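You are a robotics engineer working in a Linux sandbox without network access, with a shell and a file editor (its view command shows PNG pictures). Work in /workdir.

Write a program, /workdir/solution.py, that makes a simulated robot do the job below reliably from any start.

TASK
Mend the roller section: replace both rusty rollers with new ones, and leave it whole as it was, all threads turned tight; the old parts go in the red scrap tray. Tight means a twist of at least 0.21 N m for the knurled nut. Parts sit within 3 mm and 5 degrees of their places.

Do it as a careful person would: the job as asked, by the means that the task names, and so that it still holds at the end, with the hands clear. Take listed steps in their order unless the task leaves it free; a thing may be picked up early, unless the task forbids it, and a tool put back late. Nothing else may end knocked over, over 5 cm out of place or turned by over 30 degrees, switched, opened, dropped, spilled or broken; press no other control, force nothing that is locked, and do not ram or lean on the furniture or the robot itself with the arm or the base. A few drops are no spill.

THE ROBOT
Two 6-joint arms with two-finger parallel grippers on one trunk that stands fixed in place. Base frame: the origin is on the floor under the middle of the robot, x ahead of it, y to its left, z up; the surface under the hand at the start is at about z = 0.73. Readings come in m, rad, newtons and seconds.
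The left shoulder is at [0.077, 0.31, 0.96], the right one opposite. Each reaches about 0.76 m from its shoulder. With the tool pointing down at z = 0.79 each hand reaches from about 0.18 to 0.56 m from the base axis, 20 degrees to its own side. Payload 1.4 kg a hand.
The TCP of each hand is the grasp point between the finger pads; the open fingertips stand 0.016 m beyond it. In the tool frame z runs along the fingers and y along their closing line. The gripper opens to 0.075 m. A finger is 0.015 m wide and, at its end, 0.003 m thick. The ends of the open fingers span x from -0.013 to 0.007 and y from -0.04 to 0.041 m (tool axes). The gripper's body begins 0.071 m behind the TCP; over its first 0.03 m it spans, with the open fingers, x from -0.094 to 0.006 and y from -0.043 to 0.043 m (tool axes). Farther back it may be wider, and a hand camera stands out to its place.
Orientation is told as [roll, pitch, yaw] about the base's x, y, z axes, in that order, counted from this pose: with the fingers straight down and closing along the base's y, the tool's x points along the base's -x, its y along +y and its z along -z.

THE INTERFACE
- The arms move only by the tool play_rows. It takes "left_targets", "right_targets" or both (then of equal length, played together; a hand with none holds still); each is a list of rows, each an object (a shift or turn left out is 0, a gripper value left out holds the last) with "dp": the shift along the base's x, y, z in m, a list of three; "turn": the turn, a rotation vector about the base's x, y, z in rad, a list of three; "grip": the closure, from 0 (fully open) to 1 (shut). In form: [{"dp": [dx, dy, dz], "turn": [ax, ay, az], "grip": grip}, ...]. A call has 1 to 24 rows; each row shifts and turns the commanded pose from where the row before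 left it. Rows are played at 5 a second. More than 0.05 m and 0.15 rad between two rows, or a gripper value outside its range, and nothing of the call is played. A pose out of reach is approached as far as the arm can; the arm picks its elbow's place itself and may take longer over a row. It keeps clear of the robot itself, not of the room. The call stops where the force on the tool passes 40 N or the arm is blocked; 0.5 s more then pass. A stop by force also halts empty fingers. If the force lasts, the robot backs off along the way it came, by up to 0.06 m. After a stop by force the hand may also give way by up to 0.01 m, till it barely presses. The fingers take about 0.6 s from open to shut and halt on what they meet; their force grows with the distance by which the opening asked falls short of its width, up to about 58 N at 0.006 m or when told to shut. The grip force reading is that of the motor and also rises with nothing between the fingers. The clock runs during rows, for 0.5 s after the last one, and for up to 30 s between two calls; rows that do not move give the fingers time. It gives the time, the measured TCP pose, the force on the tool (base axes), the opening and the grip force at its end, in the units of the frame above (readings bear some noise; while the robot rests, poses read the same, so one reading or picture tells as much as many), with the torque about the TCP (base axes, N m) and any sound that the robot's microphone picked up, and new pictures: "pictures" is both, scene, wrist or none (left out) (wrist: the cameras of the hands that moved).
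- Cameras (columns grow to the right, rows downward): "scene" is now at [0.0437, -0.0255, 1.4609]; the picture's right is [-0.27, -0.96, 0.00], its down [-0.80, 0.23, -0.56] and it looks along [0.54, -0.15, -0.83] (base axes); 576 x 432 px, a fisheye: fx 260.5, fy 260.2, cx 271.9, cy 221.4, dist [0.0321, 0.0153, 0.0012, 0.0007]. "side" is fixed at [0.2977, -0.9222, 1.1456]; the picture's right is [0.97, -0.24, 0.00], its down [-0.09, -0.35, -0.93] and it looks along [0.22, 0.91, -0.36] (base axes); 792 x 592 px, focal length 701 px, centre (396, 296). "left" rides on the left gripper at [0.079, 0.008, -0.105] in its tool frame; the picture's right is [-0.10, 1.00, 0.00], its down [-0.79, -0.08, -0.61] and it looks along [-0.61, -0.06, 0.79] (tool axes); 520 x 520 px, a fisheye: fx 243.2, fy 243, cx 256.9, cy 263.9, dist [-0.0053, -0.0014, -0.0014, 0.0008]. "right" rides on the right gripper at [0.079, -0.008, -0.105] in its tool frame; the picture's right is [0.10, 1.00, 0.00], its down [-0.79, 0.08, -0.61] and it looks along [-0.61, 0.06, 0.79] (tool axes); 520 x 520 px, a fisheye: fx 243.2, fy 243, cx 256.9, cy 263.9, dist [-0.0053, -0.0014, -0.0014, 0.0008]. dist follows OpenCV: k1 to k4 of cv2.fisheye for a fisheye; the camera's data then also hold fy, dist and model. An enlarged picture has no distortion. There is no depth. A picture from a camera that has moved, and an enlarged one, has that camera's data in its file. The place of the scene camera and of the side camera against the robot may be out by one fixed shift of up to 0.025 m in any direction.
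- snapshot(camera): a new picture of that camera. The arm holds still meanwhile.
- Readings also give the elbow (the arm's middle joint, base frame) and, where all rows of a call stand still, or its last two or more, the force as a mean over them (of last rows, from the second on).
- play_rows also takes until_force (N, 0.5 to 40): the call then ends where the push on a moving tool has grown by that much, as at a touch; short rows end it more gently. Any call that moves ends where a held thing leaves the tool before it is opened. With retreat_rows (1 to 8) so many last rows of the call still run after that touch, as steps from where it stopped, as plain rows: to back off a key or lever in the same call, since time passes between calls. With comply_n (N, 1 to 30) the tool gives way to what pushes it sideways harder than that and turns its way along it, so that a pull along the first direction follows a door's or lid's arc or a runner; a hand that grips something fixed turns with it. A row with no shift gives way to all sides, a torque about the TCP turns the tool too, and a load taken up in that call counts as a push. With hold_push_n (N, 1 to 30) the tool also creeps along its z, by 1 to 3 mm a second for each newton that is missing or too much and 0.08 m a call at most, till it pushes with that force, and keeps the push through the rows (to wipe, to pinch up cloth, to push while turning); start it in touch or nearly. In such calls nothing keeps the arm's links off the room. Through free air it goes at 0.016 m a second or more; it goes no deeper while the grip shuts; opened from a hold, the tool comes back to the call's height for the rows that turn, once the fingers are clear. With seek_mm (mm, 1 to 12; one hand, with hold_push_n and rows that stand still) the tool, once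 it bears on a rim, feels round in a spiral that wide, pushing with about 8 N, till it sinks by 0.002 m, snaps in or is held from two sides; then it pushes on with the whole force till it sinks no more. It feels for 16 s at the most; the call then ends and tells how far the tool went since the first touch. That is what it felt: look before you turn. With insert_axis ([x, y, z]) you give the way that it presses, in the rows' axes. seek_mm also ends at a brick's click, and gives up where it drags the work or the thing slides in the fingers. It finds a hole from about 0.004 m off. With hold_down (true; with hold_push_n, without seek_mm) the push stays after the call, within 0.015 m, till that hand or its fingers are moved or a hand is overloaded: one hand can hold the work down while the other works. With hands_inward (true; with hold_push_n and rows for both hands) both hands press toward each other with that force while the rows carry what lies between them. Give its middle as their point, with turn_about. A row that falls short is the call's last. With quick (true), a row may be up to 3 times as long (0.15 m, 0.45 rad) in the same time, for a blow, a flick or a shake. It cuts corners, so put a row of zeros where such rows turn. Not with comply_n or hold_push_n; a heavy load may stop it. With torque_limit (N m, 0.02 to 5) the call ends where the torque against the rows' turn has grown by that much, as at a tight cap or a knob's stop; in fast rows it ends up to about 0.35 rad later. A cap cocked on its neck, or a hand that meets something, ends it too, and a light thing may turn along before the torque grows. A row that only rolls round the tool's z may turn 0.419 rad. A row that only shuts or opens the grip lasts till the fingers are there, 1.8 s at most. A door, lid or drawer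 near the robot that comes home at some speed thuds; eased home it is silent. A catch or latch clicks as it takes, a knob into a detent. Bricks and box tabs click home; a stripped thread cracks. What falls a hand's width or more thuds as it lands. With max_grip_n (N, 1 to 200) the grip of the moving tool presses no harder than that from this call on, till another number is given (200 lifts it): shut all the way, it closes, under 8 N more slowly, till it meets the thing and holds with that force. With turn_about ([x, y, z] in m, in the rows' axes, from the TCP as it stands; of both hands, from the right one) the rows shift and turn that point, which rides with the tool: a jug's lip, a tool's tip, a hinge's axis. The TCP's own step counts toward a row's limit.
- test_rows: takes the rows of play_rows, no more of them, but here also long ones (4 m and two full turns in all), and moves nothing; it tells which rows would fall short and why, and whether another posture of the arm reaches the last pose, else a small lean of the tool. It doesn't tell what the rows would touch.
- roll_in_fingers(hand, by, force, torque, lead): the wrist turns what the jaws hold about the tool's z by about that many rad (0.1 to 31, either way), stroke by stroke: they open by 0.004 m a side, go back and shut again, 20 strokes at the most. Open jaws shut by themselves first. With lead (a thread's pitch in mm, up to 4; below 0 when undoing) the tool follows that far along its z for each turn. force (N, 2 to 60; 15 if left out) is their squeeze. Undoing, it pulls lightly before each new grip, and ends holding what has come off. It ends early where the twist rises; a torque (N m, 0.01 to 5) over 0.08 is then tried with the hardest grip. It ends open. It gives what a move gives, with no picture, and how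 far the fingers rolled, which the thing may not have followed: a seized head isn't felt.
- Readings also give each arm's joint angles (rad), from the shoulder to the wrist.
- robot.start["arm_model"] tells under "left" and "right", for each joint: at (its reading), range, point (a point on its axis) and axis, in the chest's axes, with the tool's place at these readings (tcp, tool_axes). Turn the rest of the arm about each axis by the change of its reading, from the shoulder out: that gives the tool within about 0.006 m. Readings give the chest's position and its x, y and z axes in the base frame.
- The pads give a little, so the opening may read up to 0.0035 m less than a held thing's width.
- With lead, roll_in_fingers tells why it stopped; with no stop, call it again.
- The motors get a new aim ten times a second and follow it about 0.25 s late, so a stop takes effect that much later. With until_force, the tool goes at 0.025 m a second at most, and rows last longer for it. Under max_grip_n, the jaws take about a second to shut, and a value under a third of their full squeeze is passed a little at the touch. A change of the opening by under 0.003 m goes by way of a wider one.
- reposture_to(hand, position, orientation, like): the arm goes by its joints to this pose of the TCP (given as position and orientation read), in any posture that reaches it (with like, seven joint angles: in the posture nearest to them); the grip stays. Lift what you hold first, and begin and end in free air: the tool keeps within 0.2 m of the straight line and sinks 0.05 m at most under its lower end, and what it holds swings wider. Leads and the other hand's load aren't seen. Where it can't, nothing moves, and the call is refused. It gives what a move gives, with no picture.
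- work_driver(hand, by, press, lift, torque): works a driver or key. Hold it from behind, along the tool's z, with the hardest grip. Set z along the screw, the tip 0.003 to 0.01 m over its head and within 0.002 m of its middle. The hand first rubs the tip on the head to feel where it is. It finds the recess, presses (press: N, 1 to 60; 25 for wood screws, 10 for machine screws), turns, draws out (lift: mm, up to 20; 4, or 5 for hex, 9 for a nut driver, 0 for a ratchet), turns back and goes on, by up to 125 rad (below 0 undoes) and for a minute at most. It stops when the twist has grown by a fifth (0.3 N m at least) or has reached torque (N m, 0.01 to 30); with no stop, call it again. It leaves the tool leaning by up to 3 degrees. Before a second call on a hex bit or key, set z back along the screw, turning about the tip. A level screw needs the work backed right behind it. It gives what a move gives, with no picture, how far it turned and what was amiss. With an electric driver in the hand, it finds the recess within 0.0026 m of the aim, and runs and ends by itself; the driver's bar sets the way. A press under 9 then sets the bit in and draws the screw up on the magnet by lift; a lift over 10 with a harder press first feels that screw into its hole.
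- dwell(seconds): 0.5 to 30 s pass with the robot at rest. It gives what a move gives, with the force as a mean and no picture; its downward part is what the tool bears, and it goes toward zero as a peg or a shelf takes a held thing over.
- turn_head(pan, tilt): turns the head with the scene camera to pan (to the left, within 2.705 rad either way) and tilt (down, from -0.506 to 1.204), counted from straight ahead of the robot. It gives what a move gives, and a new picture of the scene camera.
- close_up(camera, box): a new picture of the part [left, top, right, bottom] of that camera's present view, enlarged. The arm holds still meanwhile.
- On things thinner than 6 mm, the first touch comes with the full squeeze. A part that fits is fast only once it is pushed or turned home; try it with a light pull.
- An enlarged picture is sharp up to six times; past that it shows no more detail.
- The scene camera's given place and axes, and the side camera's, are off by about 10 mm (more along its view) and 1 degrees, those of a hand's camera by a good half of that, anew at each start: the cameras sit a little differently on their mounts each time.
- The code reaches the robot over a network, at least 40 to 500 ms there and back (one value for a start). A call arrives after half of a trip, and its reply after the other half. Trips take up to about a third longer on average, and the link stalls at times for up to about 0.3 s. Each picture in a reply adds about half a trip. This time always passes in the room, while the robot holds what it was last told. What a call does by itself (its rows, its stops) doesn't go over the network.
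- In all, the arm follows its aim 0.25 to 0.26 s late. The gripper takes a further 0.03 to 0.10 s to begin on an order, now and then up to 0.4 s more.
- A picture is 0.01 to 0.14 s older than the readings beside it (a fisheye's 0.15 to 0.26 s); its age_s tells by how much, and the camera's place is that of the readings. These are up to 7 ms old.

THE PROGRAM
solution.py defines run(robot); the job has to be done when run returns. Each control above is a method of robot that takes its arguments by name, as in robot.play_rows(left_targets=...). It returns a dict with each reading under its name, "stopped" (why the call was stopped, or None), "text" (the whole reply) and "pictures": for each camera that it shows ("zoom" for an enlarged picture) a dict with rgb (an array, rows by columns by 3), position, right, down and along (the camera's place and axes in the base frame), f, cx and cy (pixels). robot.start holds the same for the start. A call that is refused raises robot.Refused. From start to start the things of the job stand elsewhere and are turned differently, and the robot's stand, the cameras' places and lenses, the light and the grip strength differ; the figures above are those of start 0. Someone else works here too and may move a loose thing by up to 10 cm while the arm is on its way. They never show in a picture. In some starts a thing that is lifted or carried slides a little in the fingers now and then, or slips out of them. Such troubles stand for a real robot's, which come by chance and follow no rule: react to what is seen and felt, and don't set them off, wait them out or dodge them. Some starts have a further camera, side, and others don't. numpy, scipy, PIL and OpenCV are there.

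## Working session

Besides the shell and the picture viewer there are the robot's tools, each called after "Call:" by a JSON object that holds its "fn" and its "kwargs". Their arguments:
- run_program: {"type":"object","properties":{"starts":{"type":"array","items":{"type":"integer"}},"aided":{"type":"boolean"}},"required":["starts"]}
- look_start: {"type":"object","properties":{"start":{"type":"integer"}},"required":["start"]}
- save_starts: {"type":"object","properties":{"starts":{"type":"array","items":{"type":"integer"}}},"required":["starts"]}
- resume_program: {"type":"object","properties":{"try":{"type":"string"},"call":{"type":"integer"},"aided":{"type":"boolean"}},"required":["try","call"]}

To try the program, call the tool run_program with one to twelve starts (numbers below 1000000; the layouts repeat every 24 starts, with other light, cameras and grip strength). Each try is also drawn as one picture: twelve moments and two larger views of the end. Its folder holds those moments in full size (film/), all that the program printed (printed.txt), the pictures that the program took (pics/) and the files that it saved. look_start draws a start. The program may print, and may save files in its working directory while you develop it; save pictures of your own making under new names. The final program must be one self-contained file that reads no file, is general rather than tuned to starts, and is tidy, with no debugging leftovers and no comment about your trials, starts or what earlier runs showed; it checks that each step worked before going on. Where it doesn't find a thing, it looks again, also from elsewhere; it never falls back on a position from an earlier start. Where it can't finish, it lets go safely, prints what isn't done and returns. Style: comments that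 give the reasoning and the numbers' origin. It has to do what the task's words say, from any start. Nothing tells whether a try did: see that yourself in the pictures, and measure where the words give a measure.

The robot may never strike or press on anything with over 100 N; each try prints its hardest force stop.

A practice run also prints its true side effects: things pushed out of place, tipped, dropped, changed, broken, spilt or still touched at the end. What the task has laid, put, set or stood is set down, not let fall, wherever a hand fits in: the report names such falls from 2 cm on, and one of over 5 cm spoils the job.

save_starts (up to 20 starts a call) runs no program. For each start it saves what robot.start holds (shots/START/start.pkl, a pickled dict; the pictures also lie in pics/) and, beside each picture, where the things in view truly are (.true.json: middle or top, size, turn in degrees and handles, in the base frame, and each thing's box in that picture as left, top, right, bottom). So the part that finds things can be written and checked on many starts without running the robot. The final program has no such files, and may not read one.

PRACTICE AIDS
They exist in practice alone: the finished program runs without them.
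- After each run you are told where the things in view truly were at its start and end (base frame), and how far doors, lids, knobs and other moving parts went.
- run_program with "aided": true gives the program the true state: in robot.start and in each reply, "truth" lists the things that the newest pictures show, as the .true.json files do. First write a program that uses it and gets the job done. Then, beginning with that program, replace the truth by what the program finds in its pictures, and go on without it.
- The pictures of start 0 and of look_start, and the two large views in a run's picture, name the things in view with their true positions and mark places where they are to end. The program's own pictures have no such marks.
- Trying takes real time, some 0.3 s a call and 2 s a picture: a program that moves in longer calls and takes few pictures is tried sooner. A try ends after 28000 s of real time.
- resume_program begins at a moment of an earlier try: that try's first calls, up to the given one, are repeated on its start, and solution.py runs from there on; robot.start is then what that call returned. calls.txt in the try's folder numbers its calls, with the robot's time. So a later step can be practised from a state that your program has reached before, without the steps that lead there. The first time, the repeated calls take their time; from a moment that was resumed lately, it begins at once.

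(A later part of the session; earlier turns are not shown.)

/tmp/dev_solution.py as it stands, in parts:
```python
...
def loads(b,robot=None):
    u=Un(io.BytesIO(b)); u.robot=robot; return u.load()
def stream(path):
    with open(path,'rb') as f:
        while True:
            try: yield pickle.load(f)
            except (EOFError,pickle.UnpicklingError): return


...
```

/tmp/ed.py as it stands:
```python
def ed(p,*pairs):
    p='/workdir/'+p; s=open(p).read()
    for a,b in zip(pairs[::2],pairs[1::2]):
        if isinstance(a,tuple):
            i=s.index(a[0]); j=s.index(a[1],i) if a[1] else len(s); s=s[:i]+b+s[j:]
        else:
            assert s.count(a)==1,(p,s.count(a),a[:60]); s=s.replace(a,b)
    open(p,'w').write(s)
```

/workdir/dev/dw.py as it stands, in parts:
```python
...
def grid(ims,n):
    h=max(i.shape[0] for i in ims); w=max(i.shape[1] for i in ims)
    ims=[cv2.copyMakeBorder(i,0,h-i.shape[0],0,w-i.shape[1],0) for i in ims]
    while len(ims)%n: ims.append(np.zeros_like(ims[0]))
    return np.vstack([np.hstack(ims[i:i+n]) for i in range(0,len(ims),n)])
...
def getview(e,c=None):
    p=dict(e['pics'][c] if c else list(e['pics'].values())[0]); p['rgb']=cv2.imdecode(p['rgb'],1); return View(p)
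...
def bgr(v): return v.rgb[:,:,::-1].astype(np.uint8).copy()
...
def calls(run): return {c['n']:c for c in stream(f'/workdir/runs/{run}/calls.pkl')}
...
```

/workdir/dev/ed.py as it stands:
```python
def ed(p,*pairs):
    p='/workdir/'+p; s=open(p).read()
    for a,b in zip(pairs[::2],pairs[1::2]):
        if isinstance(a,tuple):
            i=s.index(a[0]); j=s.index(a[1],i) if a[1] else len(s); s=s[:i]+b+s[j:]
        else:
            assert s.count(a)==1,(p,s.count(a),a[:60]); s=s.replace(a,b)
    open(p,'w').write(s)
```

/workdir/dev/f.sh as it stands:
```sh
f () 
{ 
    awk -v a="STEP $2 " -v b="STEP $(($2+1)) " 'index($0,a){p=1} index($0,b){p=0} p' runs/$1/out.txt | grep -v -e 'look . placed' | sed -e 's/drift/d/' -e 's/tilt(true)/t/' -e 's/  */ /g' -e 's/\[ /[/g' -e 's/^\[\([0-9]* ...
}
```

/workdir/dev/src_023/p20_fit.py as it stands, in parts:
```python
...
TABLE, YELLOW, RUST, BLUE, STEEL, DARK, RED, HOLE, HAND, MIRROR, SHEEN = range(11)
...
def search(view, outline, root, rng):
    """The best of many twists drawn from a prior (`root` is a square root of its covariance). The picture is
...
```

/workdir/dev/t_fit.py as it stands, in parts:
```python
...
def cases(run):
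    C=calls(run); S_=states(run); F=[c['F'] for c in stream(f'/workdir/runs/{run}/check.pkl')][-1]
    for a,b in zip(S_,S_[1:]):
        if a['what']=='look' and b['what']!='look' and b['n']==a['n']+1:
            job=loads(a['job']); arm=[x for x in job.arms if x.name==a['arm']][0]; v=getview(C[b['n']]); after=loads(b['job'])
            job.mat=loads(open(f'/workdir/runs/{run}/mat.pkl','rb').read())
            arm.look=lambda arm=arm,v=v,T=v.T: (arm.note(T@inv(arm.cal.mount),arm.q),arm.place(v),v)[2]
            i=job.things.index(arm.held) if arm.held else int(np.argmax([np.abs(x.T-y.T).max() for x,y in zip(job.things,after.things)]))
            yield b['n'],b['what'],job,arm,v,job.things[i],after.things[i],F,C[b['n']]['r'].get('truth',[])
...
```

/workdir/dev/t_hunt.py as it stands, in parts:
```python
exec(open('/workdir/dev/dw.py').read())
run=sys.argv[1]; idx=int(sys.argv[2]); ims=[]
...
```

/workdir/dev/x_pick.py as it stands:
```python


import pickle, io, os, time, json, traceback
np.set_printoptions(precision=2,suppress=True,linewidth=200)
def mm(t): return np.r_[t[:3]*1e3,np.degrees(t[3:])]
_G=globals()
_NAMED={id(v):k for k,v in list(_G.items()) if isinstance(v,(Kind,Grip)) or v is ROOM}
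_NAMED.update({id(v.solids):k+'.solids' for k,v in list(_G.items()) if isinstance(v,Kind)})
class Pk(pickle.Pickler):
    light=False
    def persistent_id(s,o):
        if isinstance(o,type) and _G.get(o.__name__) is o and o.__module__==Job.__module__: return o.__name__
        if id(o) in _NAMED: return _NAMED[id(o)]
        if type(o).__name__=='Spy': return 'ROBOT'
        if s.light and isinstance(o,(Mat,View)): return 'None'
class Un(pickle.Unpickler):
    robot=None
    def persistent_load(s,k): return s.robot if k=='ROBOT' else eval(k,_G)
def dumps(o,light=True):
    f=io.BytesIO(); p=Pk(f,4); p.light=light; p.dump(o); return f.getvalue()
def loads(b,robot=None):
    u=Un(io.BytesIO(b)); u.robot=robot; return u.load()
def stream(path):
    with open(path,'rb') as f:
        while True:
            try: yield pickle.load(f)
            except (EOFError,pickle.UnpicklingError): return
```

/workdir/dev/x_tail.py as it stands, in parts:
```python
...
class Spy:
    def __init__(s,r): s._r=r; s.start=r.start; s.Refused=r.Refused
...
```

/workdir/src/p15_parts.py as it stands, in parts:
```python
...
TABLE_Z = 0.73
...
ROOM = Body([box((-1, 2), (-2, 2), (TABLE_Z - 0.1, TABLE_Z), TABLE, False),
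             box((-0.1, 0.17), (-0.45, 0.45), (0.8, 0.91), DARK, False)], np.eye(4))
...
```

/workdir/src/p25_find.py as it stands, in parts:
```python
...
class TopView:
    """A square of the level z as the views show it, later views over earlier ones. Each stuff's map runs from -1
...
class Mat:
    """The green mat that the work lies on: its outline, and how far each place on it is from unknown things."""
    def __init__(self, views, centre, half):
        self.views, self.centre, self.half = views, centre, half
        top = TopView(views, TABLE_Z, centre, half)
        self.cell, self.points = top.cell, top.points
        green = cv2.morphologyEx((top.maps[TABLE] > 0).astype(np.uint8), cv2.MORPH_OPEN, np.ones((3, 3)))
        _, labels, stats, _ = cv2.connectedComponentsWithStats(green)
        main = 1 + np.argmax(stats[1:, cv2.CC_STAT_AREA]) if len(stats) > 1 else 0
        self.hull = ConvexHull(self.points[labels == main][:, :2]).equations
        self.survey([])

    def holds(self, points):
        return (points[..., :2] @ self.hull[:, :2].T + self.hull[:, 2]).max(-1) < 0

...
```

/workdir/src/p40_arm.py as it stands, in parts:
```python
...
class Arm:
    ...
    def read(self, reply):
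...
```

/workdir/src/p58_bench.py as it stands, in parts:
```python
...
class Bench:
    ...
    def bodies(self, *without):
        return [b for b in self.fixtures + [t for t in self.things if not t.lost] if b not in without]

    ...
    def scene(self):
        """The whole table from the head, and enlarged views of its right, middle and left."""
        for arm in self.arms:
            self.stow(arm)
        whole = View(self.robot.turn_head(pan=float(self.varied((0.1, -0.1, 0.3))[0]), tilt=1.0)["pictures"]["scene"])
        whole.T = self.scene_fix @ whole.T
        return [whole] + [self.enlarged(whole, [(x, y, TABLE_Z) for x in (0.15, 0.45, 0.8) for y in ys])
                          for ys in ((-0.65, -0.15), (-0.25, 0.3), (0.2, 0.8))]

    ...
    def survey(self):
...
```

View /tmp/m.png

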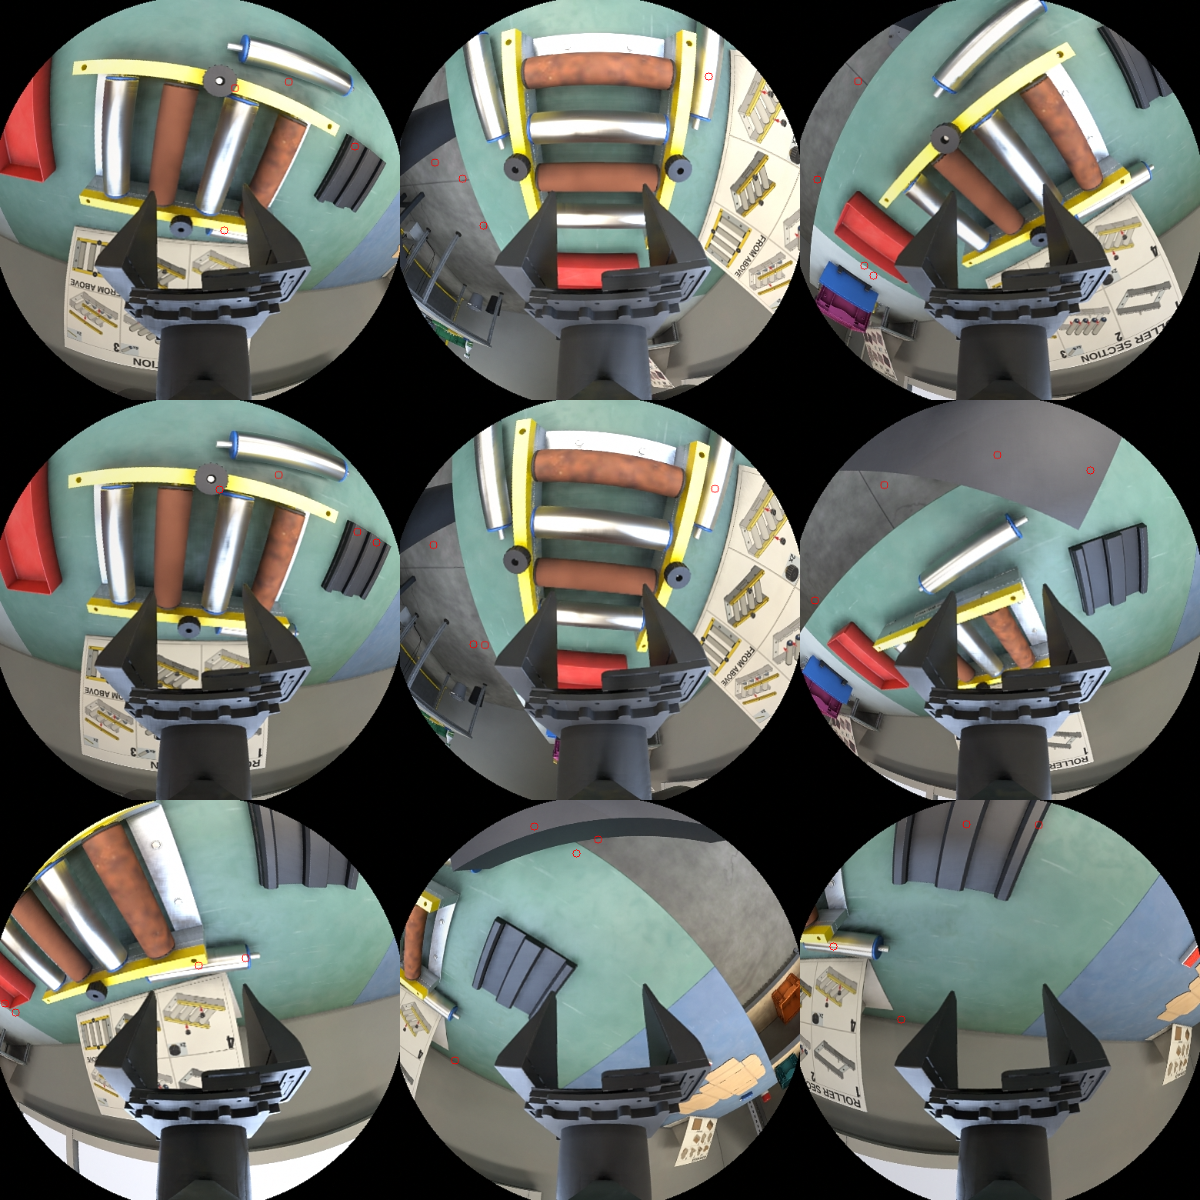

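```bash
cd /workdir && cat > dev/t_mat.py <<'EOF'
exec(open('/workdir/dev/dw.py').read())
ims=[]
for run in sys.argv[1:]:
    C=calls(run); ck=[c for c in stream(f'/workdir/runs/{run}/check.pkl') if c['step']==1][0]; job=loads(ck['job'])
    ns=[n for n in C if C[n]['name']=='turn_head' and n<ck['n']][-1]
    views=[getview(C[n]) for n in range(ns,ns+4)]
    for v in views: v.T=job.scene_fix@v.T
    top=TopView(views,TABLE_Z,job.MIDDLE,job.HALF)
    mat=Mat(views,job.MIDDLE,job.HALF,job.frame.T) if Mat.__init__.__code__.co_argcount>4 else Mat(views,job.MIDDLE,job.HALF); mat.survey(job.bodies(ROOM))
    im=np.zeros(top.points.shape[:2]+(3,),np.uint8); im[...,1]=(top.maps[TABLE]>0)*130; im[...,2]=mat.holds(top.points)*120; im[...,0]=np.clip(mat.space*4000,0,255)
    im=np.ascontiguousarray(im.transpose(1,0,2)[::-1,::-1]); cv2.putText(im,run[-7:],(5,15),0,0.5,(255,255,255)); ims.append(im)
cv2.imwrite('/tmp/m.png',grid(ims,4))
EOF
python3 dev/t_mat.py $(ls runs | grep ^027)
```

```text
(no output)
```

View /tmp/m.png

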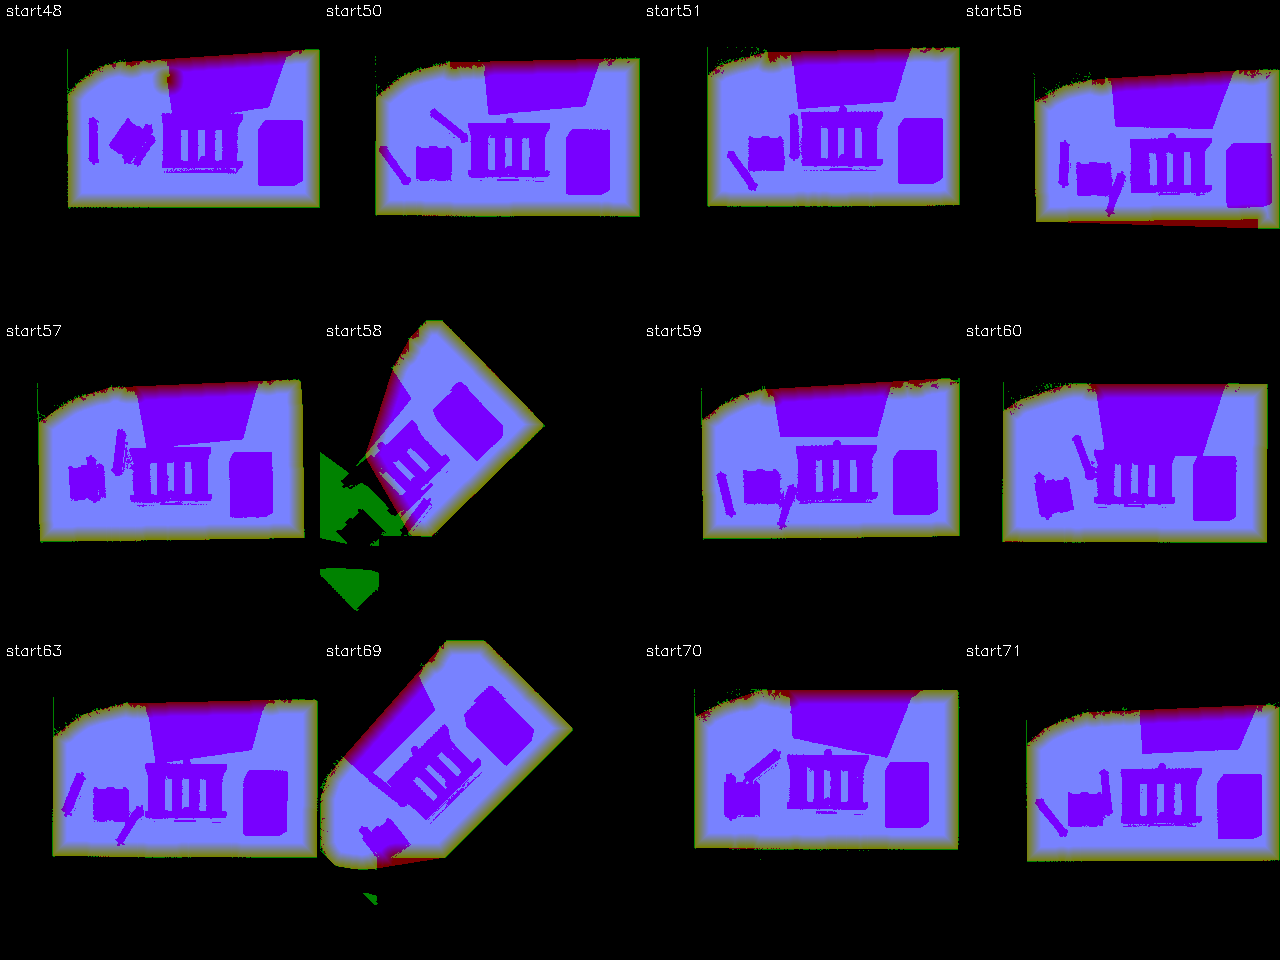

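```bash
cd /workdir && cat > /tmp/e.py <<'EOF'
exec(open('/workdir/dev/ed.py').read())
ed('src/p25_find.py',
'''        main = 1 + np.argmax(stats[1:, cv2.CC_STAT_AREA]) if len(stats) > 1 else 0
        self.hull = ConvexHull(self.points[labels == main][:, :2]).equations
''','''        # The things on the mat may cut it into pieces, so all but the crumbs count.
        areas = stats[1:, cv2.CC_STAT_AREA]
        pieces = 1 + np.flatnonzero(areas > 0.04 * areas.max()) if len(areas) else [0]
        self.hull = ConvexHull(self.points[np.isin(labels, pieces)][:, :2]).equations
''')
EOF
python3 /tmp/e.py; . dev/f.sh; W=140 f 027_start59 17 | head -75
```

```text
387 STEP 17 screw_on nut cpu 112
387 turn[r lean28 win125]
390 locate nut 87 [41.9 -205.8 15. -4.8 0.7] moved [-1.2 -0.6 -0.4 0. -0. 0. ] err [-4.1 -2.8 5. ] yaw 0.0 t 0.0
392 reach True [-0.2 -0.6 -1. 0. -0.2 -0.1]
396 grasp nut 93 w 28.9 [42.5 -206.6 32.3 -4.8 -0.2] slid [0.6 -0.5 0.9 -0. 1.3 0.1] err [-4.5 -2.6 4.3] yaw 0.0 t 0.0
399 grasp nut 89 w 28.9 [95.1 0.8 106.6 22.1 0.2] slid [-0.2 -0. 0.4 0. 0.4 -0. ] err [-3.9 -2.2 5.6] yaw 0.0 t 1.0
401 dab 4 aim [-0.3 -0.2 0. ] d [0. 0. 0.] at [4.4 0.4 0.1] h 5.9 tilt 1.3 F [-0.7, 0.5, 5.0]
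403 dab 4 aim [-0.3 -0.2 0. ] d [3.3 0.4 0. ] at [1. -0.7 -0.1] h 6.0 tilt 1.2 F [-0.5, 0.1, 6.0]
405 dab 4 aim [-0.9 -0. -0. ] d [3.8 0.2 0. ] at [-0.6 0.1 -0. ] h 5.9 tilt 1.2 F [-0.6, 0.0, 5.4]
407 dab 4 aim [1.6 0.3 0.1] d [4. 0.2 0. ] at [1.5 0.8 0.1] h 5.8 tilt 1.2 F [-0.6, 0.4, 5.5]
409 dab 4 aim [-2. 0.1 -0.1] d [3.9 0.4 0. ] at [-1. 1. -0.1] h 5.7 tilt 1.2 F [0.5, 0.4, 4.6]
411 dab 4 aim [-2. -0.5 0. ] d [4.2 0.6 0. ] at [-4. -0.7 0.1] h 1.2 tilt 0.5 F [-0.7, 0.4, 4.8]
414 lower True [88.1 -2.7 90.5 22.2 0.3] F [-1.0, 0.5, 7.1]
415 grasp nut 92 w 28.8 [89.1 -2.2 91.3 22.2 0.2] slid [-0.3 -0. 0.1 -0. 0.2 0. ] err [-3.9 -2.2 5.3] yaw 0.0 t 0.0
416 stroke 5.83 w 28.8 G 58.9 Tz 0.08 F [3.9, 3.7, 6.2] at [-6.3 -0.5 2.6]
419 SETBACK the fingers lost the nut
423 turn[r lean28 win125]
425 locate nut 51 [93. 0. 88.7 -0.7 0. ] moved [-0. 0. -0.1 -0. -0. 0. ] err [27. 11. -21.3] yaw 0.0 t 6.0
429 reach True [1.9 0.3 -2.3 -0.1 -0.1 -0.1]
430 SETBACK the fingers lost the nut
434 turn[r lean28 win125]
436 SETBACK the nut is not where it was
437 SEARCH nut
466 found [93. -0. 85.5 0. -0. ] err [35. 8. 71.5] yaw 0.0 t 90.0
466 turn[r lean28 win125]
471 SETBACK the nut is not where it was
472 SEARCH nut
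503 GIVEUP screwing the nuts tight a nut could not be found
```

```bash
cd /workdir && awk '/STEP 15/{p=1} /STEP 18/{p=0} p' runs/027_start59/out.txt | grep -v dab | sed -e 's/  */ /g' | cut -c1-150 | head -60; cat dev/t_grasp.py
```

```text
[317 836] STEP 15 seat bar cpu 97
[317 836] plan bar[r off-3 p20 t-0]
[322 855] look r placed 0.94 [-0.6 0.4 -0.1 -0. -0. 0.1]
[322 855] locate bar 97 [-196.9 -134.8 10.4 89.9 0.2] moved [ 1.5 -0. -0.1 0. -0.2 -0.1] err [-0.9 -0.8 1.4] yaw 89.9 tilt(true) 0.0
[323 858] reach True [-0.4 -0.3 -1.4 -0.5 -0.3 -0.1]
[327 864] look r placed 0.91 [ 0.4 0.3 0.6 0. -0.1 0. ]
[327 864] grasp bar 89 w 15.5 [-196. -135.1 53.2 89.8 -0.1] slid [-0.8 -0.6 1. -0.4 -0.3 0.1] err [-1. -1.1 2.2] yaw 89.8 tilt(true) 0.0
[330 873] look r placed 0.96 [-1.1 -0.7 0.5 -0.1 0.2 0.1]
[330 873] grasp bar 91 w 15.5 [ 91.2 -1.3 102.1 -89.9 -0.3] slid [-0.3 0. 0.7 0. 0.2 -0. ] err [ 3.2 -0.3 0.1] yaw -89.9 tilt(true) 0.0
[340 890] lower True [95.7 -0.4 57.8 90. -0. ] F [-4.2, -0.8, 3.3]
[343 893] look r placed 0.97 [-0.6 -0.6 -0.1 -0.1 0.1 0. ]
[343 893] locate bar 90/52/43/95/84 [ 97.8 -0.1 58.8 -89.9 0. ] moved [2.1 0.3 1. 0.1 0. 0.1] err [ 4.8 -0.1 -0.2] yaw -89.9 tilt(true) 0.0
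[343 893] plan bar[r off-12 p38 t0]
[346 904] look r placed 0.80 [-0.3 -1.7 -0.5 -0.1 0.1 -0. ]
[346 904] locate bar 84/4/2/84/84 [97.5 -2.6 59.1 89.9 0.3] moved [-0.3 -2.5 0.3 0.2 0.2 -0.2] err [ 4.5 -2.6 0.1] yaw 89.9 tilt(true) 0.0
[348 911] reach True [ 0.7 -0. -1.5 0.1 -0.1 0.1]
[352 916] look r placed 0.67 [-0.3 -0. 0.5 -0. 0.1 -0. ]
[352 916] grasp bar 87 w 15.4 [ 98. -1.8 106.8 -90. 0.2] slid [ 0.4 0.7 0.9 -0.4 0.3 0.1] err [11. 0.2 1.8] yaw -90.0 tilt(true) 0.0
[354 919] look r placed 0.92 [-4.4 0.1 -1.2 0. 0.3 -0.2]
[354 919] grasp bar 87 w 15.4 [81.9 -1.9 91.8 89.9 -0.2] slid [-0.2 0.2 0.3 -0.1 -0.1 -0. ] err [ 1.9 -0.9 -1.2] yaw 89.9 tilt(true) 2.0
[362 932] lower True [92.1 -0.3 56.2 89.9 0. ] F [-0.7, -1.7, 5.3]
[365 935] look r placed 0.91 [-1.4 -0.7 -1. -0.1 -0.1 -0. ]
[365 935] locate bar 78/4/12/80/88 [93.6 -2.8 62.7 89.9 0.1] moved [ 1.5 -2.5 6.5 0.1 -0. -0.1] err [ 0.6 -3.8 3.7] yaw 89.9 tilt(true) 0.0
[365 935] STEP 16 seat bar cpu 106
[365 935] plan bar[r off-6 p12 t-0]
[368 946] look r placed 0.70 [ 0.3 -1.1 -0. 0. -0. -0. ]
[368 946] locate bar 100 [-142.6 -6.8 9. -89.8 0. ] moved [-0.3 -0.8 -0. 0. 0.3 0.1] err [-0.6 0.2 -0. ] yaw -89.8 tilt(true) 0.0
[369 950] reach True [ 1.2 1.3 -0.2 0.3 -0.2 0.1]
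[373 955] look r placed 0.74 [ 0.5 -0.5 0.2 -0. -0. 0.1]
[373 955] grasp bar 94 w 15.7 [-143.9 -9.4 49.3 -89.9 -0.5] slid [ 0.1 -1. 0.7 0.2 -0. -0. ] err [-0.9 -0.4 0.3] yaw -89.9 tilt(true) 1.0
[375 960] look r placed 0.91 [ 0.3 0.1 -0.1 0.1 -0. 0. ]
[375 960] grasp bar 92 w 15.7 [-92.8 0.9 99.6 89.9 0.1] slid [-0.3 0. 0.2 0. -0. 0. ] err [ 0.2 -0.1 0.6] yaw 89.9 tilt(true) 0.0
[384 976] lower True [-93.4 -1.1 59.4 90. 0.1] F [0.0, 1.3, 6.0]
[387 979] look r placed 0.98 [-0. -0. -0. -0.1 -0. 0. ]
[387 979] locate bar 94/94/80 [-93.4 -0.9 59.7 -90. 0.2] moved [ 0. 0.2 0.4 0.1 -0. 0.1] err [-0.4 -0.9 0.7] yaw -90.0 tilt(true) 0.0
[387 979] STEP 17 screw_on nut cpu 112
[387 979] turn[r lean28 win125]
[390 989] look r placed 0.70 [-1. 0.2 0.2 0. -0. 0.1]
[390 989] locate nut 87 [ 41.9 -205.8 15. -4.8 0.7] moved [-1.2 -0.6 -0.4 0. -0. 0. ] err [-4.1 -2.8 5. ] yaw 0.0 tilt(true) 0.0
[392 995] reach True [-0.2 -0.6 -1. 0. -0.2 -0.1]
[396 1000] look r placed 0.89 [-0.1 -0.2 0.7 0. -0. 0.1]
[396 1000] grasp nut 93 w 28.9 [ 42.5 -206.6 32.3 -4.8 -0.2] slid [ 0.6 -0.5 0.9 -0. 1.3 0.1] err [-4.5 -2.6 4.3] yaw 0.0 tilt(true) 0.0
[399 1007] look r placed 0.82 [ 0.5 0.2 0.5 0. -0.1 0. ]
[399 1007] grasp nut 89 w 28.9 [ 95.1 0.8 106.6 22.1 0.2] slid [-0.2 -0. 0.4 0. 0.4 -0. ] err [-3.9 -2.2 5.6] yaw 0.0 tilt(true) 1.0
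[414 1036] lower True [88.1 -2.7 90.5 22.2 0.3] F [-1.0, 0.5, 7.1]
[415 1036] look r placed 0.85 [ 0.6 0.4 0.7 0.1 -0.1 -0. ]
[415 1036] grasp nut 92 w 28.8 [89.1 -2.2 91.3 22.2 0.2] slid [-0.3 -0. 0.1 -0. 0.2 0. ] err [-3.9 -2.2 5.3] yaw 0.0 tilt(true) 0.0
[416 1040] stroke 5.83 w 28.8 G 58.9 Tz 0.08 F [3.9, 3.7, 6.2] at [-6.3 -0.5 2.6]
[419 1052] SETBACK the fingers lost the nut
[423 1059] turn[r lean28 win125]
[425 1062] look r placed 0.91 [-0.2 0.1 -0.4 0. 0. -0. ]
[425 1062] locate nut 51 [93. 0. 88.7 -0.7 0. ] moved [-0. 0. -0.1 -0. -0. 0. ] err [ 27. 11. -21.3] yaw 0.0 tilt(true) 6.0
[429 1074] reach True [ 1.9 0.3 -2.3 -0.1 -0.1 -0.1]
[430 1078] SETBACK the fingers lost the nut
[434 1085] turn[r lean28 win125]
[436 1088] look r placed 0.98 [ 0. 0.1 -0. -0. -0. 0. ]
[436 1088] SETBACK the nut is not where it was
[437 1090] SEARCH nut
[439 1093] look r placed 0.95 [ 0.5 0.3 -0.3 0. -0.1 -0.1]
[441 1098] look r placed 0.98 [ 0.2 0.3 -0.5 -0. -0.1 0. ]
# t_grasp.py RUN:call ... : the held thing as fitted in that picture
exec(open('/workdir/dev/dw.py').read())
ims=[]
for a in sys.argv[1:]:
    run,n=a.split(':'); n=int(n); b,k=run.split('_'); run=f'{b}_start{k}'
    job,arm,v=look_at(run,n,'grasp')
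    im=overlay(v,[arm.held,job.frame],[arm.body()],1); cv2.putText(im,a,(5,20),0,0.6,(255,255,255)); ims.append(im)
cv2.imwrite('/tmp/m.png',grid(ims,min(len(ims),3)))
```

```bash
cd /workdir && python3 dev/t_grasp.py 027_59:330 027_59:352 027_59:354 027_59:396 027_59:399 027_59:415
```

```text
(no output)
```

View /tmp/m.png

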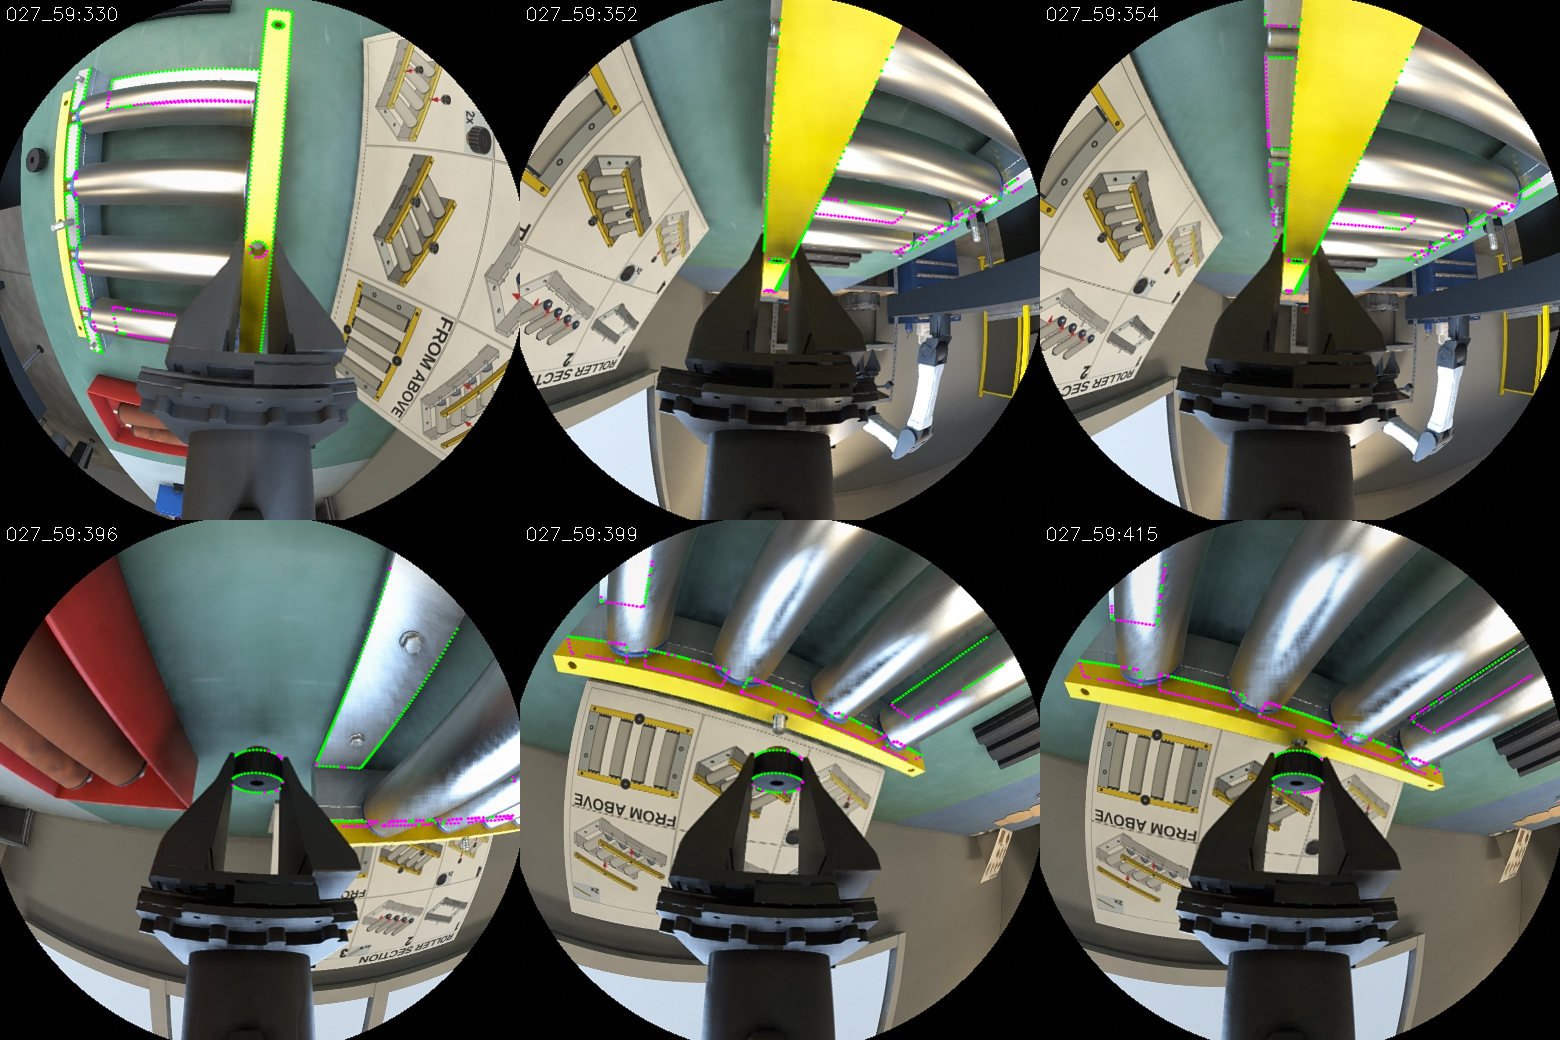

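```bash
cd /workdir && cat > dev/t_err.py <<'EOF'
import re,glob,sys,numpy as np
np.set_printoptions(precision=1,suppress=True,linewidth=200)
for r in sorted(sum([glob.glob(f'/workdir/runs/{b}_*') for b in sys.argv[1:]],[])):
    step=0; o={}
    for l in open(r+'/out.txt'):
        if 'STEP' in l: step=int(l.split()[3])
        m=re.search(r'grasp (\w+).* w \S+ \[([^\]]*)\].*err \[([^\]]*)\]',l)
        if m and step>=13:
            p=np.array(m[2].split(),float); e=np.array(m[3].split(),float)
            if abs(p[1])<120 and abs(p[0])<110 and p[2]>60 and step not in o:
                if m[1]=='nut': e[2]-=4
                o[step]=e
    print(r[-12:].replace('start',''),' '.join('%d:%5.1f%5.1f%5.1f |'%(s,*o[s]) if s in o else ' '*20 for s in range(13,19)))
EOF
python3 dev/t_err.py 023 027; sed -n 60,184p src/p20_fit.py
```

```text
/023_24 13:  1.3  1.1  2.7 | 14:  1.5  0.2 -2.6 | 15:  0.1 -4.1  0.3 |                                                               
/023_25 13:  1.6 -0.7  0.3 | 14:  1.4  0.2  0.5 | 15:  0.3 -2.2  2.0 | 16: -0.3 -0.3  0.6 | 17:  0.2 -0.8 -0.3 | 18:  0.1 -0.5 -0.1 |
/023_26 13:  1.2 -0.9 -1.5 | 14:  1.2 -0.0 -0.1 | 15:  0.2 -1.1  0.2 | 16: -0.2 -0.9  0.6 | 17: -1.0 -1.0 -0.3 | 18:  0.0 -0.2 -0.3 |
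/023_27 13:  1.4 -0.5 -0.8 | 14:  1.3 -0.1  0.1 | 15:  2.8 -1.2  2.4 | 16:  0.6 -0.7  0.6 | 17: -0.5 -1.0 -0.1 | 18:  0.8 -0.3 -0.6 |
/023_28                                                                                                                              
/023_32 13: -0.2 -0.5 -0.2 | 14:  0.5  1.4 -0.7 | 15:  0.6 -0.2 -0.4 | 16: -0.3 -1.1  0.3 | 17: -0.7 -0.4  0.4 | 18: -0.4  0.3  0.6 |
/023_33 13:  0.6 -1.2 -0.7 | 14:  0.4 -0.1 -0.2 | 15: -0.7  1.9 -0.0 | 16:  0.7  0.4  1.1 | 17: -0.7  1.5  0.5 | 18:  0.3 -0.5  0.0 |
/023_35 13:  1.1 -0.1 -0.0 | 14:  1.2  0.9  0.1 | 15:  8.7 -0.5  0.7 |                                                               
/023_36 13:  0.7  0.1 -0.3 | 14:  0.4 -0.4  0.4 | 15: -0.1  0.3  0.6 | 16: -1.0  0.5  0.5 | 17: -0.5  0.4  0.0 | 18: -0.9  0.4  1.0 |
/023_39 13:  1.2 -0.4  1.6 | 14:  1.4  0.5  0.6 | 15: -0.0 -1.0  1.1 | 16:  0.1 -0.6  0.8 | 17:  0.4 -0.5 -0.6 | 18: -0.5  0.0  0.2 |
/023_45 13:  1.0 -0.5  0.0 | 14:  0.8  0.8 -0.3 | 15:  0.2  0.2 -0.3 | 16: -0.4  1.0  1.3 | 17: -0.6 -0.0 -0.3 | 18:  0.0 -0.3  0.5 |
/023_46 13:  2.1 -0.3 -0.9 | 14:  0.9 -0.1 -2.3 | 15: -0.0 -1.5  1.2 |                                                               
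/027_48 13:  2.0 -1.0 -0.6 | 14:  1.7  0.1 -2.2 | 15:  0.9 -1.6  0.3 | 16: -0.4 -0.6  0.4 | 17: -2.2 -1.1  1.4 | 18: -0.0  0.8  0.2 |
/027_50 13:  0.4 -0.6 -0.7 | 14:  1.0  0.2  0.6 | 15: -0.1 -2.4  0.0 | 16:  0.7 -0.7  0.4 | 17: -0.6 -0.7  0.6 | 18: -0.3 -0.5 -0.2 |
/027_51 13:  1.5 -0.6 -0.2 | 14:  1.2  0.2 -0.4 | 15:  0.7 -0.3 -0.7 | 16:  0.5 -0.7  0.4 | 17: -1.4 -1.0 -0.1 | 18: -1.0 -0.4  0.5 |
/027_56 13:  1.2 -0.2 -0.3 | 14:  1.1  0.6  0.1 | 15: -0.2 -0.4 -0.5 | 16: -0.2 -0.3 -0.2 | 17: -0.4 -0.3 -0.1 | 18: -0.8 -0.7  0.0 |
/027_57 13: -0.3 -0.7 -0.8 | 14:  0.8  0.0  0.6 | 15:  0.3  1.1  1.5 | 16: -0.3 -0.4  0.2 | 17: -0.6  0.8 -0.6 | 18: -0.2  0.1 -0.4 |
/027_58                                                                                                                              
/027_59 13:  0.5  0.2 -0.5 | 14:  1.4 -0.6  1.3 | 15:  3.2 -0.3  0.1 | 16:  0.2 -0.1  0.6 | 17: -3.9 -2.2  1.6 |                     
/027_60 13:  1.5 -1.1 -1.0 | 14:  1.1  0.9  0.7 | 15:  2.5 -0.0  0.1 | 16: -0.0  0.3  1.4 | 17: -0.7  0.5 -0.1 | 18: -0.0  0.1  0.1 |
/027_63 13:  1.3  0.3 -0.2 | 14:  0.4 -0.4  0.4 | 15:  1.5 -0.2  0.7 | 16:  0.3  0.6  1.6 | 17:  0.7 -0.3 -0.7 | 18: -0.7 -0.8  0.5 |
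/027_69 13:  0.3 -0.7 -0.1 | 14:  1.2  0.4  1.3 | 15:  0.2  0.2 -0.5 | 16: -0.3  0.1  0.7 | 17:  0.2 -0.2 -1.0 | 18:  0.2  0.3  0.5 |
/027_70 13:  0.6  0.8  0.5 | 14:  0.9  0.3 -0.2 |                                                                                    
/027_71 13:  1.2  1.0 -0.7 | 14:  0.2  0.8  0.0 | 15:  0.7 -0.6  1.0 | 16:  0.4 -1.0  0.4 | 17:  0.1 -1.0 -0.6 | 18: -0.7  0.0 -0.4 |
        along = unit(view.project(points + 1e-5 * tangents) - pixels)
        normals = np.column_stack([-along[:, 1], along[:, 0]])
        n = len(points)
        rays = np.vstack([unit(points - eye), view.rays(pixels - 1.5 * normals), view.rays(pixels + 1.5 * normals)])
        depth, stuff, owner = cast(eye, rays, list(traced) + list(others))
        reach = np.linalg.norm(points - eye, axis=1)
        before, after = stuff[n:2 * n], stuff[2 * n:]
        keep = depth[:n] > reach - 0.0006
        for side in (slice(n, 2 * n), slice(2 * n, None)):
            keep &= (owner[side] < len(traced)) | (depth[side] > reach - 0.002)
        # Within one stuff only a step in depth on bright steel gives an edge that can be counted on.
        gap = np.abs(np.minimum(depth[n:2 * n], 9) - np.minimum(depth[2 * n:], 9))
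        keep &= (before != after) | ((before == STEEL) & (gap > 0.008))
        keep &= ~(np.isin(before, (DARK, HAND)) & np.isin(after, (DARK, HAND)))
        self.points, self.pixels, self.normals = points[keep], pixels[keep], normals[keep]
        self.stuffs = np.column_stack([before, after])[keep]
        self.colours = EDGE_COLOURS[before[keep], after[keep]]
        self.free = ~self.colours.any(1)
        steps = [np.broadcast_to(a, self.points.shape) for a in (X, Y, Z)]
        steps += [np.cross(a, self.points - about) for a in (X, Y, Z)]
        self.flow = np.stack([(view.project(self.points + 1e-5 * s) - self.pixels) / 1e-5 for s in steps], -1)
        self.slopes = np.einsum("ni,nik->nk", self.normals, self.flow)
        # Edges of a known colour are the surer ones. And since the sides of a long thing fit even if it has slid
        # along itself, the few edges that run across it count up to as much as all the rest.
        across = (self.slopes[:, :3] @ traced[0].T[:3, 0]) ** 2
        across = np.minimum(across * len(across) / (across.sum() + 1e-9), 8)
        self.counts = np.where(self.free, 0.4, 1) * (1 + across)

    def __len__(self):
        return len(self.points)

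    def strength(self, gradient):
        """How much a colour gradient (n x m x 3) looks like the edge expected at each point."""
        size = np.linalg.norm(gradient, axis=-1)
        agree = np.einsum("nmc,nc->nm", gradient, self.colours)
        return np.where(self.free[:, None], 0.5 * size, np.maximum(agree, 0)), size


def search(view, outline, root, rng):
    """The best of many twists drawn from a prior (`root` is a square root of its covariance). The picture is
    blurred at first and sharpened as the draws close in on the best ones."""
    pick = np.linspace(0, len(outline) - 1, min(len(outline), 260)).astype(int)
    pixels, normals, flow = outline.pixels[pick], outline.normals[pick], outline.flow[pick] @ root
    colours, free = outline.colours[pick], outline.free[pick]
    spread = np.sqrt((flow ** 2).sum((1, 2)).mean())
    draws = rng.normal(size=(1500, root.shape[1]))
    draws[0] = 0
    blur = np.clip(spread / 4, 1.0, 6.0)
    width = 1.0
    for _ in range(5):
        image = cv2.GaussianBlur(view.rgb, (0, 0), blur)
        places = pixels[:, None] + np.einsum("nik,hk->nhi", flow, draws)
        offset = (blur + 0.5) * normals[:, None]
        step = view.sample(places + offset, image) - view.sample(places - offset, image)
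        value = np.where(free[:, None], 0.3 * np.linalg.norm(step, axis=-1), np.einsum("nhc,nc->nh", step, colours))
        score = np.average(np.tanh(value / 35), 0, outline.counts[pick]) - 0.004 * (draws ** 2).sum(1)
        best = draws[np.argsort(-score)[:20]]
        width *= 0.5
        draws = np.vstack([best, best[rng.integers(0, 20, 500)] + width * rng.normal(size=(500, root.shape[1]))])
        blur = max(1.0, 0.65 * blur)
    return root @ best[0]


def match(view, outline, reach):
    """Offsets along the normals to the nearest good edges, their weights (zero where there is none), and how much
    brighter their near sides are than their far sides."""
    offsets = np.arange(-reach - 1.5, reach + 1.6, 0.5)
    along = np.column_stack([outline.normals[:, 1], -outline.normals[:, 0]])
    line = outline.pixels[:, None] + offsets[None, :, None] * outline.normals[:, None]
    profile = sum(view.sample(line + side * along[:, None]) for side in (-1, 0, 1)) / 3
    strength, size = outline.strength((profile[:, 4:] - profile[:, :-4]) / 2)
    offsets = offsets[2:-2]
    peak = (size[:, 1:-1] >= size[:, :-2]) & (size[:, 1:-1] > size[:, 2:])
    merit = peak * np.tanh(strength[:, 1:-1] / 12) * np.exp(-0.5 * (offsets[1:-1] / (0.7 * reach)) ** 2)
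    k = merit.argmax(1) + 1
    rows = np.arange(len(k))
    low, mid, high = size[rows, k - 1], size[rows, k], size[rows, k + 1]
    found = offsets[k] + 0.25 * (low - high) / np.minimum(low - 2 * mid + high, -1e-6)
    weight = np.tanh(strength[rows, k] / 12) * (merit.max(1) > 0.12)
    sides = np.array([profile[rows, k + 2 + np.clip(side, -k - 2, len(offsets) + 1 - k)] for side in (-5, 5)])
    light = np.log(sides @ (0.3, 0.6, 0.1) + 10) + 0.5 * np.clip((np.median(sides, -1) - 215) / 30, 0, 1)
    return np.where(weight > 0, found, 0), weight, light[0] - light[1]


def fit(view, traced, others, about, root, twist=None):
    """Moves the `traced` bodies as one until their edges lie on those of the picture, from a first twist or else
    from a search. Returns the motion, the share of the expected edges that were found there, and the information
    that the picture gave on the twist. The bodies themselves are left as they were."""

    def outline_at(twist):
        motion = moved(np.eye(4), twist, about)
        return Outline(view, [b.at(motion @ b.T) for b in traced], others, about + twist[:3])

    lost = np.eye(4), 0.0, np.zeros((6, 6))
    if twist is None:
        outline = outline_at(np.zeros(6))
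        if len(outline) < 12:
            return lost
        twist = search(view, outline, root, np.random.default_rng(0))
    state = np.r_[np.linalg.lstsq(root, twist, rcond=None)[0], 0]
    for reach in (5, 3, 2.5, 2):
        outline = outline_at(twist)
        if len(outline) < 12:
            return lost
        found, weight, glare = match(view, outline, reach)
        # Bright areas bleed into dark ones, by 0.1 to 0.4 pixels for each unit of glare. Left out, that would make
        # a bright thing seem nearer than it is, so it is fitted as well.
        found -= (0.25 + 0.15 * state[-1]) * glare
        slopes, A = (np.column_stack([part, 0.15 * glare]) for part in (outline.slopes, outline.slopes @ root))
        step = np.zeros(len(state))
        for scale in (reach / 2, reach / 3, reach / 4, reach / 5):
            # Neighbouring points err alike, so each counts as if it were good to 1.5 pixels only.
            w = weight / (1 + ((found - A @ step) / scale) ** 2) ** 2 / 1.5 ** 2
            step = np.linalg.solve((A.T * w) @ A + np.eye(len(state)), (A.T * w) @ found - state)
        state = state + step
        twist = root @ state[:-1]
    share = np.average((weight > 0.25) & (np.abs(found - A @ step) < 1.0), weights=outline.counts)
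    both = (slopes.T * w) @ slopes
    return moved(np.eye(4), twist, about), share, both[:6, :6] - np.outer(both[6, :6], both[6, :6]) / (both[6, 6] + 1)


def spread(shift, turn, T=np.eye(4)):
    """The root of a prior with these standard deviations along and about the axes of T (m, degrees)."""
    sizes = np.r_[np.broadcast_to(shift, 3), np.radians(np.broadcast_to(turn, 3))]
    return np.kron(np.eye(2), T[:3, :3]) * sizes
```

```bash
cd /workdir && for r in runs/0[12]*; do [ -f $r/out.txt ] && awk -v r=${r##*/} '/STEP/{s=$4" "$5" "$6} /  !.*held thing/{print r, $1, s}' $r/out.txt; done | column -c 200 | head -30; . dev/f.sh; W=170 f 027_start70 14 | head -50
```

```text
292 STEP 14 seat new roller cpu 110
292 plan new roller[l off-25 p0 t-0]
295 CHANGE cradle [-25.2 365.8 0.8 -89.9 0. ] -> [-44.8 367.3 -0. 0. 0.1] err [-1.8 1.3 -10. ] yaw 0.0 t 0.0
295 locate new roller 86 [-43.1 402.8 26. -0.2 1.6] moved [-0.5 0.6 -2. -0. -2.3 -0.6] err [-0.1 1.8 -2. ] yaw -0.2 t 1.0
295 reach False 
295 plan new roller[l off-3 p0 t0]
297 locate new roller 69/68/14/4/22 [-42.6 402.7 26.3 -0.2 0.7] moved [0.5 -0. -1.7 0. 0.9 0. ] err [0.4 1.7 -1.7] yaw -0.2 t 1.0
298 reach True [0.6 -0.4 0.9 -0. -0.1 -0.1]
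302 grasp new roller 74/70/69 w 39.7 [-43.2 403.3 75. -0.2 -0.2] slid [0.2 1.2 -3. -0.3 0.8 0.2] err [-0.2 1.3 2. ] yaw -0.2 t 0.0
304 grasp new roller 59/64/65 w 39.7 [0.9 105.3 91.8 -0.1 -0.1] slid [0.3 -0.1 -0.1 0. 0.3 -0. ] err [0.9 0.3 -0.2] yaw -0.1 t 24.0
306 dab 25 aim [0.3 0. -0. ] d [0. 0. 0.] at [1.4 -0.6 -0.1] h 19.5 tilt 0.2 F [-0.2, -0.9, -2.3]
308 dab 11 aim [0.9 -0. -0. ] d [0. 0. 0.] at [7.8 -17. -0.3] h 36.8 tilt 1.3 F [-0.7, -1.1, 5.4]
309 ! stopped in row 5 (left hand): the held thing left the tool; the commanded pose is now the measured one [('stopped in row 5 (left hand)', 'the held thing left the to
309 SETBACK stopped in row 5 (left hand): the held thing left the tool; the commanded pose is now the 
309 lower failed [9.1 105.5 88.8 0.9 2.6] F [-0.9, 0.5, 0.5]
314 SEARCH new roller
316 found [7. 104.7 22.3 -0.1 0.3] err [5. 7.7 -32.7] yaw -0.1 t 22.0
316 plan new roller[l off-26 p15 t0]
318 SETBACK the new roller is not where it was
320 SEARCH new roller
322 found [-2.1 76.6 20.4 -1.2 -2. ] err [-4.1 -21.4 -34.6] yaw -1.2 t 23.0
322 SETBACK no way was found to move the new roller
324 SETBACK no way was found to move the new roller
325 SETBACK no way was found to move the new roller
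326 SETBACK no way was found to move the new roller
327 SETBACK no way was found to move the new roller
328 SETBACK no way was found to move the new roller
328 GIVEUP fitting the new rollers no way was found to move the new rollerbash: column: command not found
```

```bash
cd /workdir && cat dev/t_loc.py; python3 - <<'EOF'
exec(open('/workdir/dev/dw.py').read())
C=calls('027_start59')
ims=[]
for n in (425,436,439,466): 
    im=bgr(getview(C[n])); cv2.putText(im,str(n),(5,20),0,0.6,(255,255,255)); ims.append(im)
C=calls('027_start70')
for n in (318,321):
    if C[n]['pics']: im=bgr(getview(C[n])); cv2.putText(im,str(n),(5,20),0,0.6,(255,255,255)); ims.append(im)
cv2.imwrite('/tmp/m.png',grid(ims,3))
EOF
```

```text
# t_loc.py start:call:kind ...  : how the nearest thing of a kind fits in that picture
exec(open('/workdir/dev/dw.py').read())
ims=[]
for a in sys.argv[2:]:
    k,n,kind=a.split(':'); run=sys.argv[1]+'_start'+k; n=int(n); kind=eval(kind)
    job,arm,v=look_at(run,n); job.mat=loads(open(f'/workdir/runs/{run}/mat.pkl','rb').read())
    t=min(job.all_of(kind),key=lambda t:np.linalg.norm(t.T[:3,3]-arm.tool[:3,3])); o=job.others(t)
    m,sh,_=fit(v,[t],o,t.T[:3,3],spread(*t.kind.doubt,t.T)); T,s2=job.sighting(v,t)
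    print(a,'raw %.2f'%sh,mm(between(t.T,m@t.T)).round(0),'col %.2f'%colour_share(v,t.at(m@t.T),o),'sight %.2f'%s2,None if T is None else mm(between(t.T,T))[:3].round(0))
    im=overlay(v,[t],o,1); cv2.putText(im,a,(5,20),0,0.6,(255,255,255)); ims.append(im[:400,60:460])
cv2.imwrite('/tmp/m.png',grid(ims,min(len(ims),3)))
```

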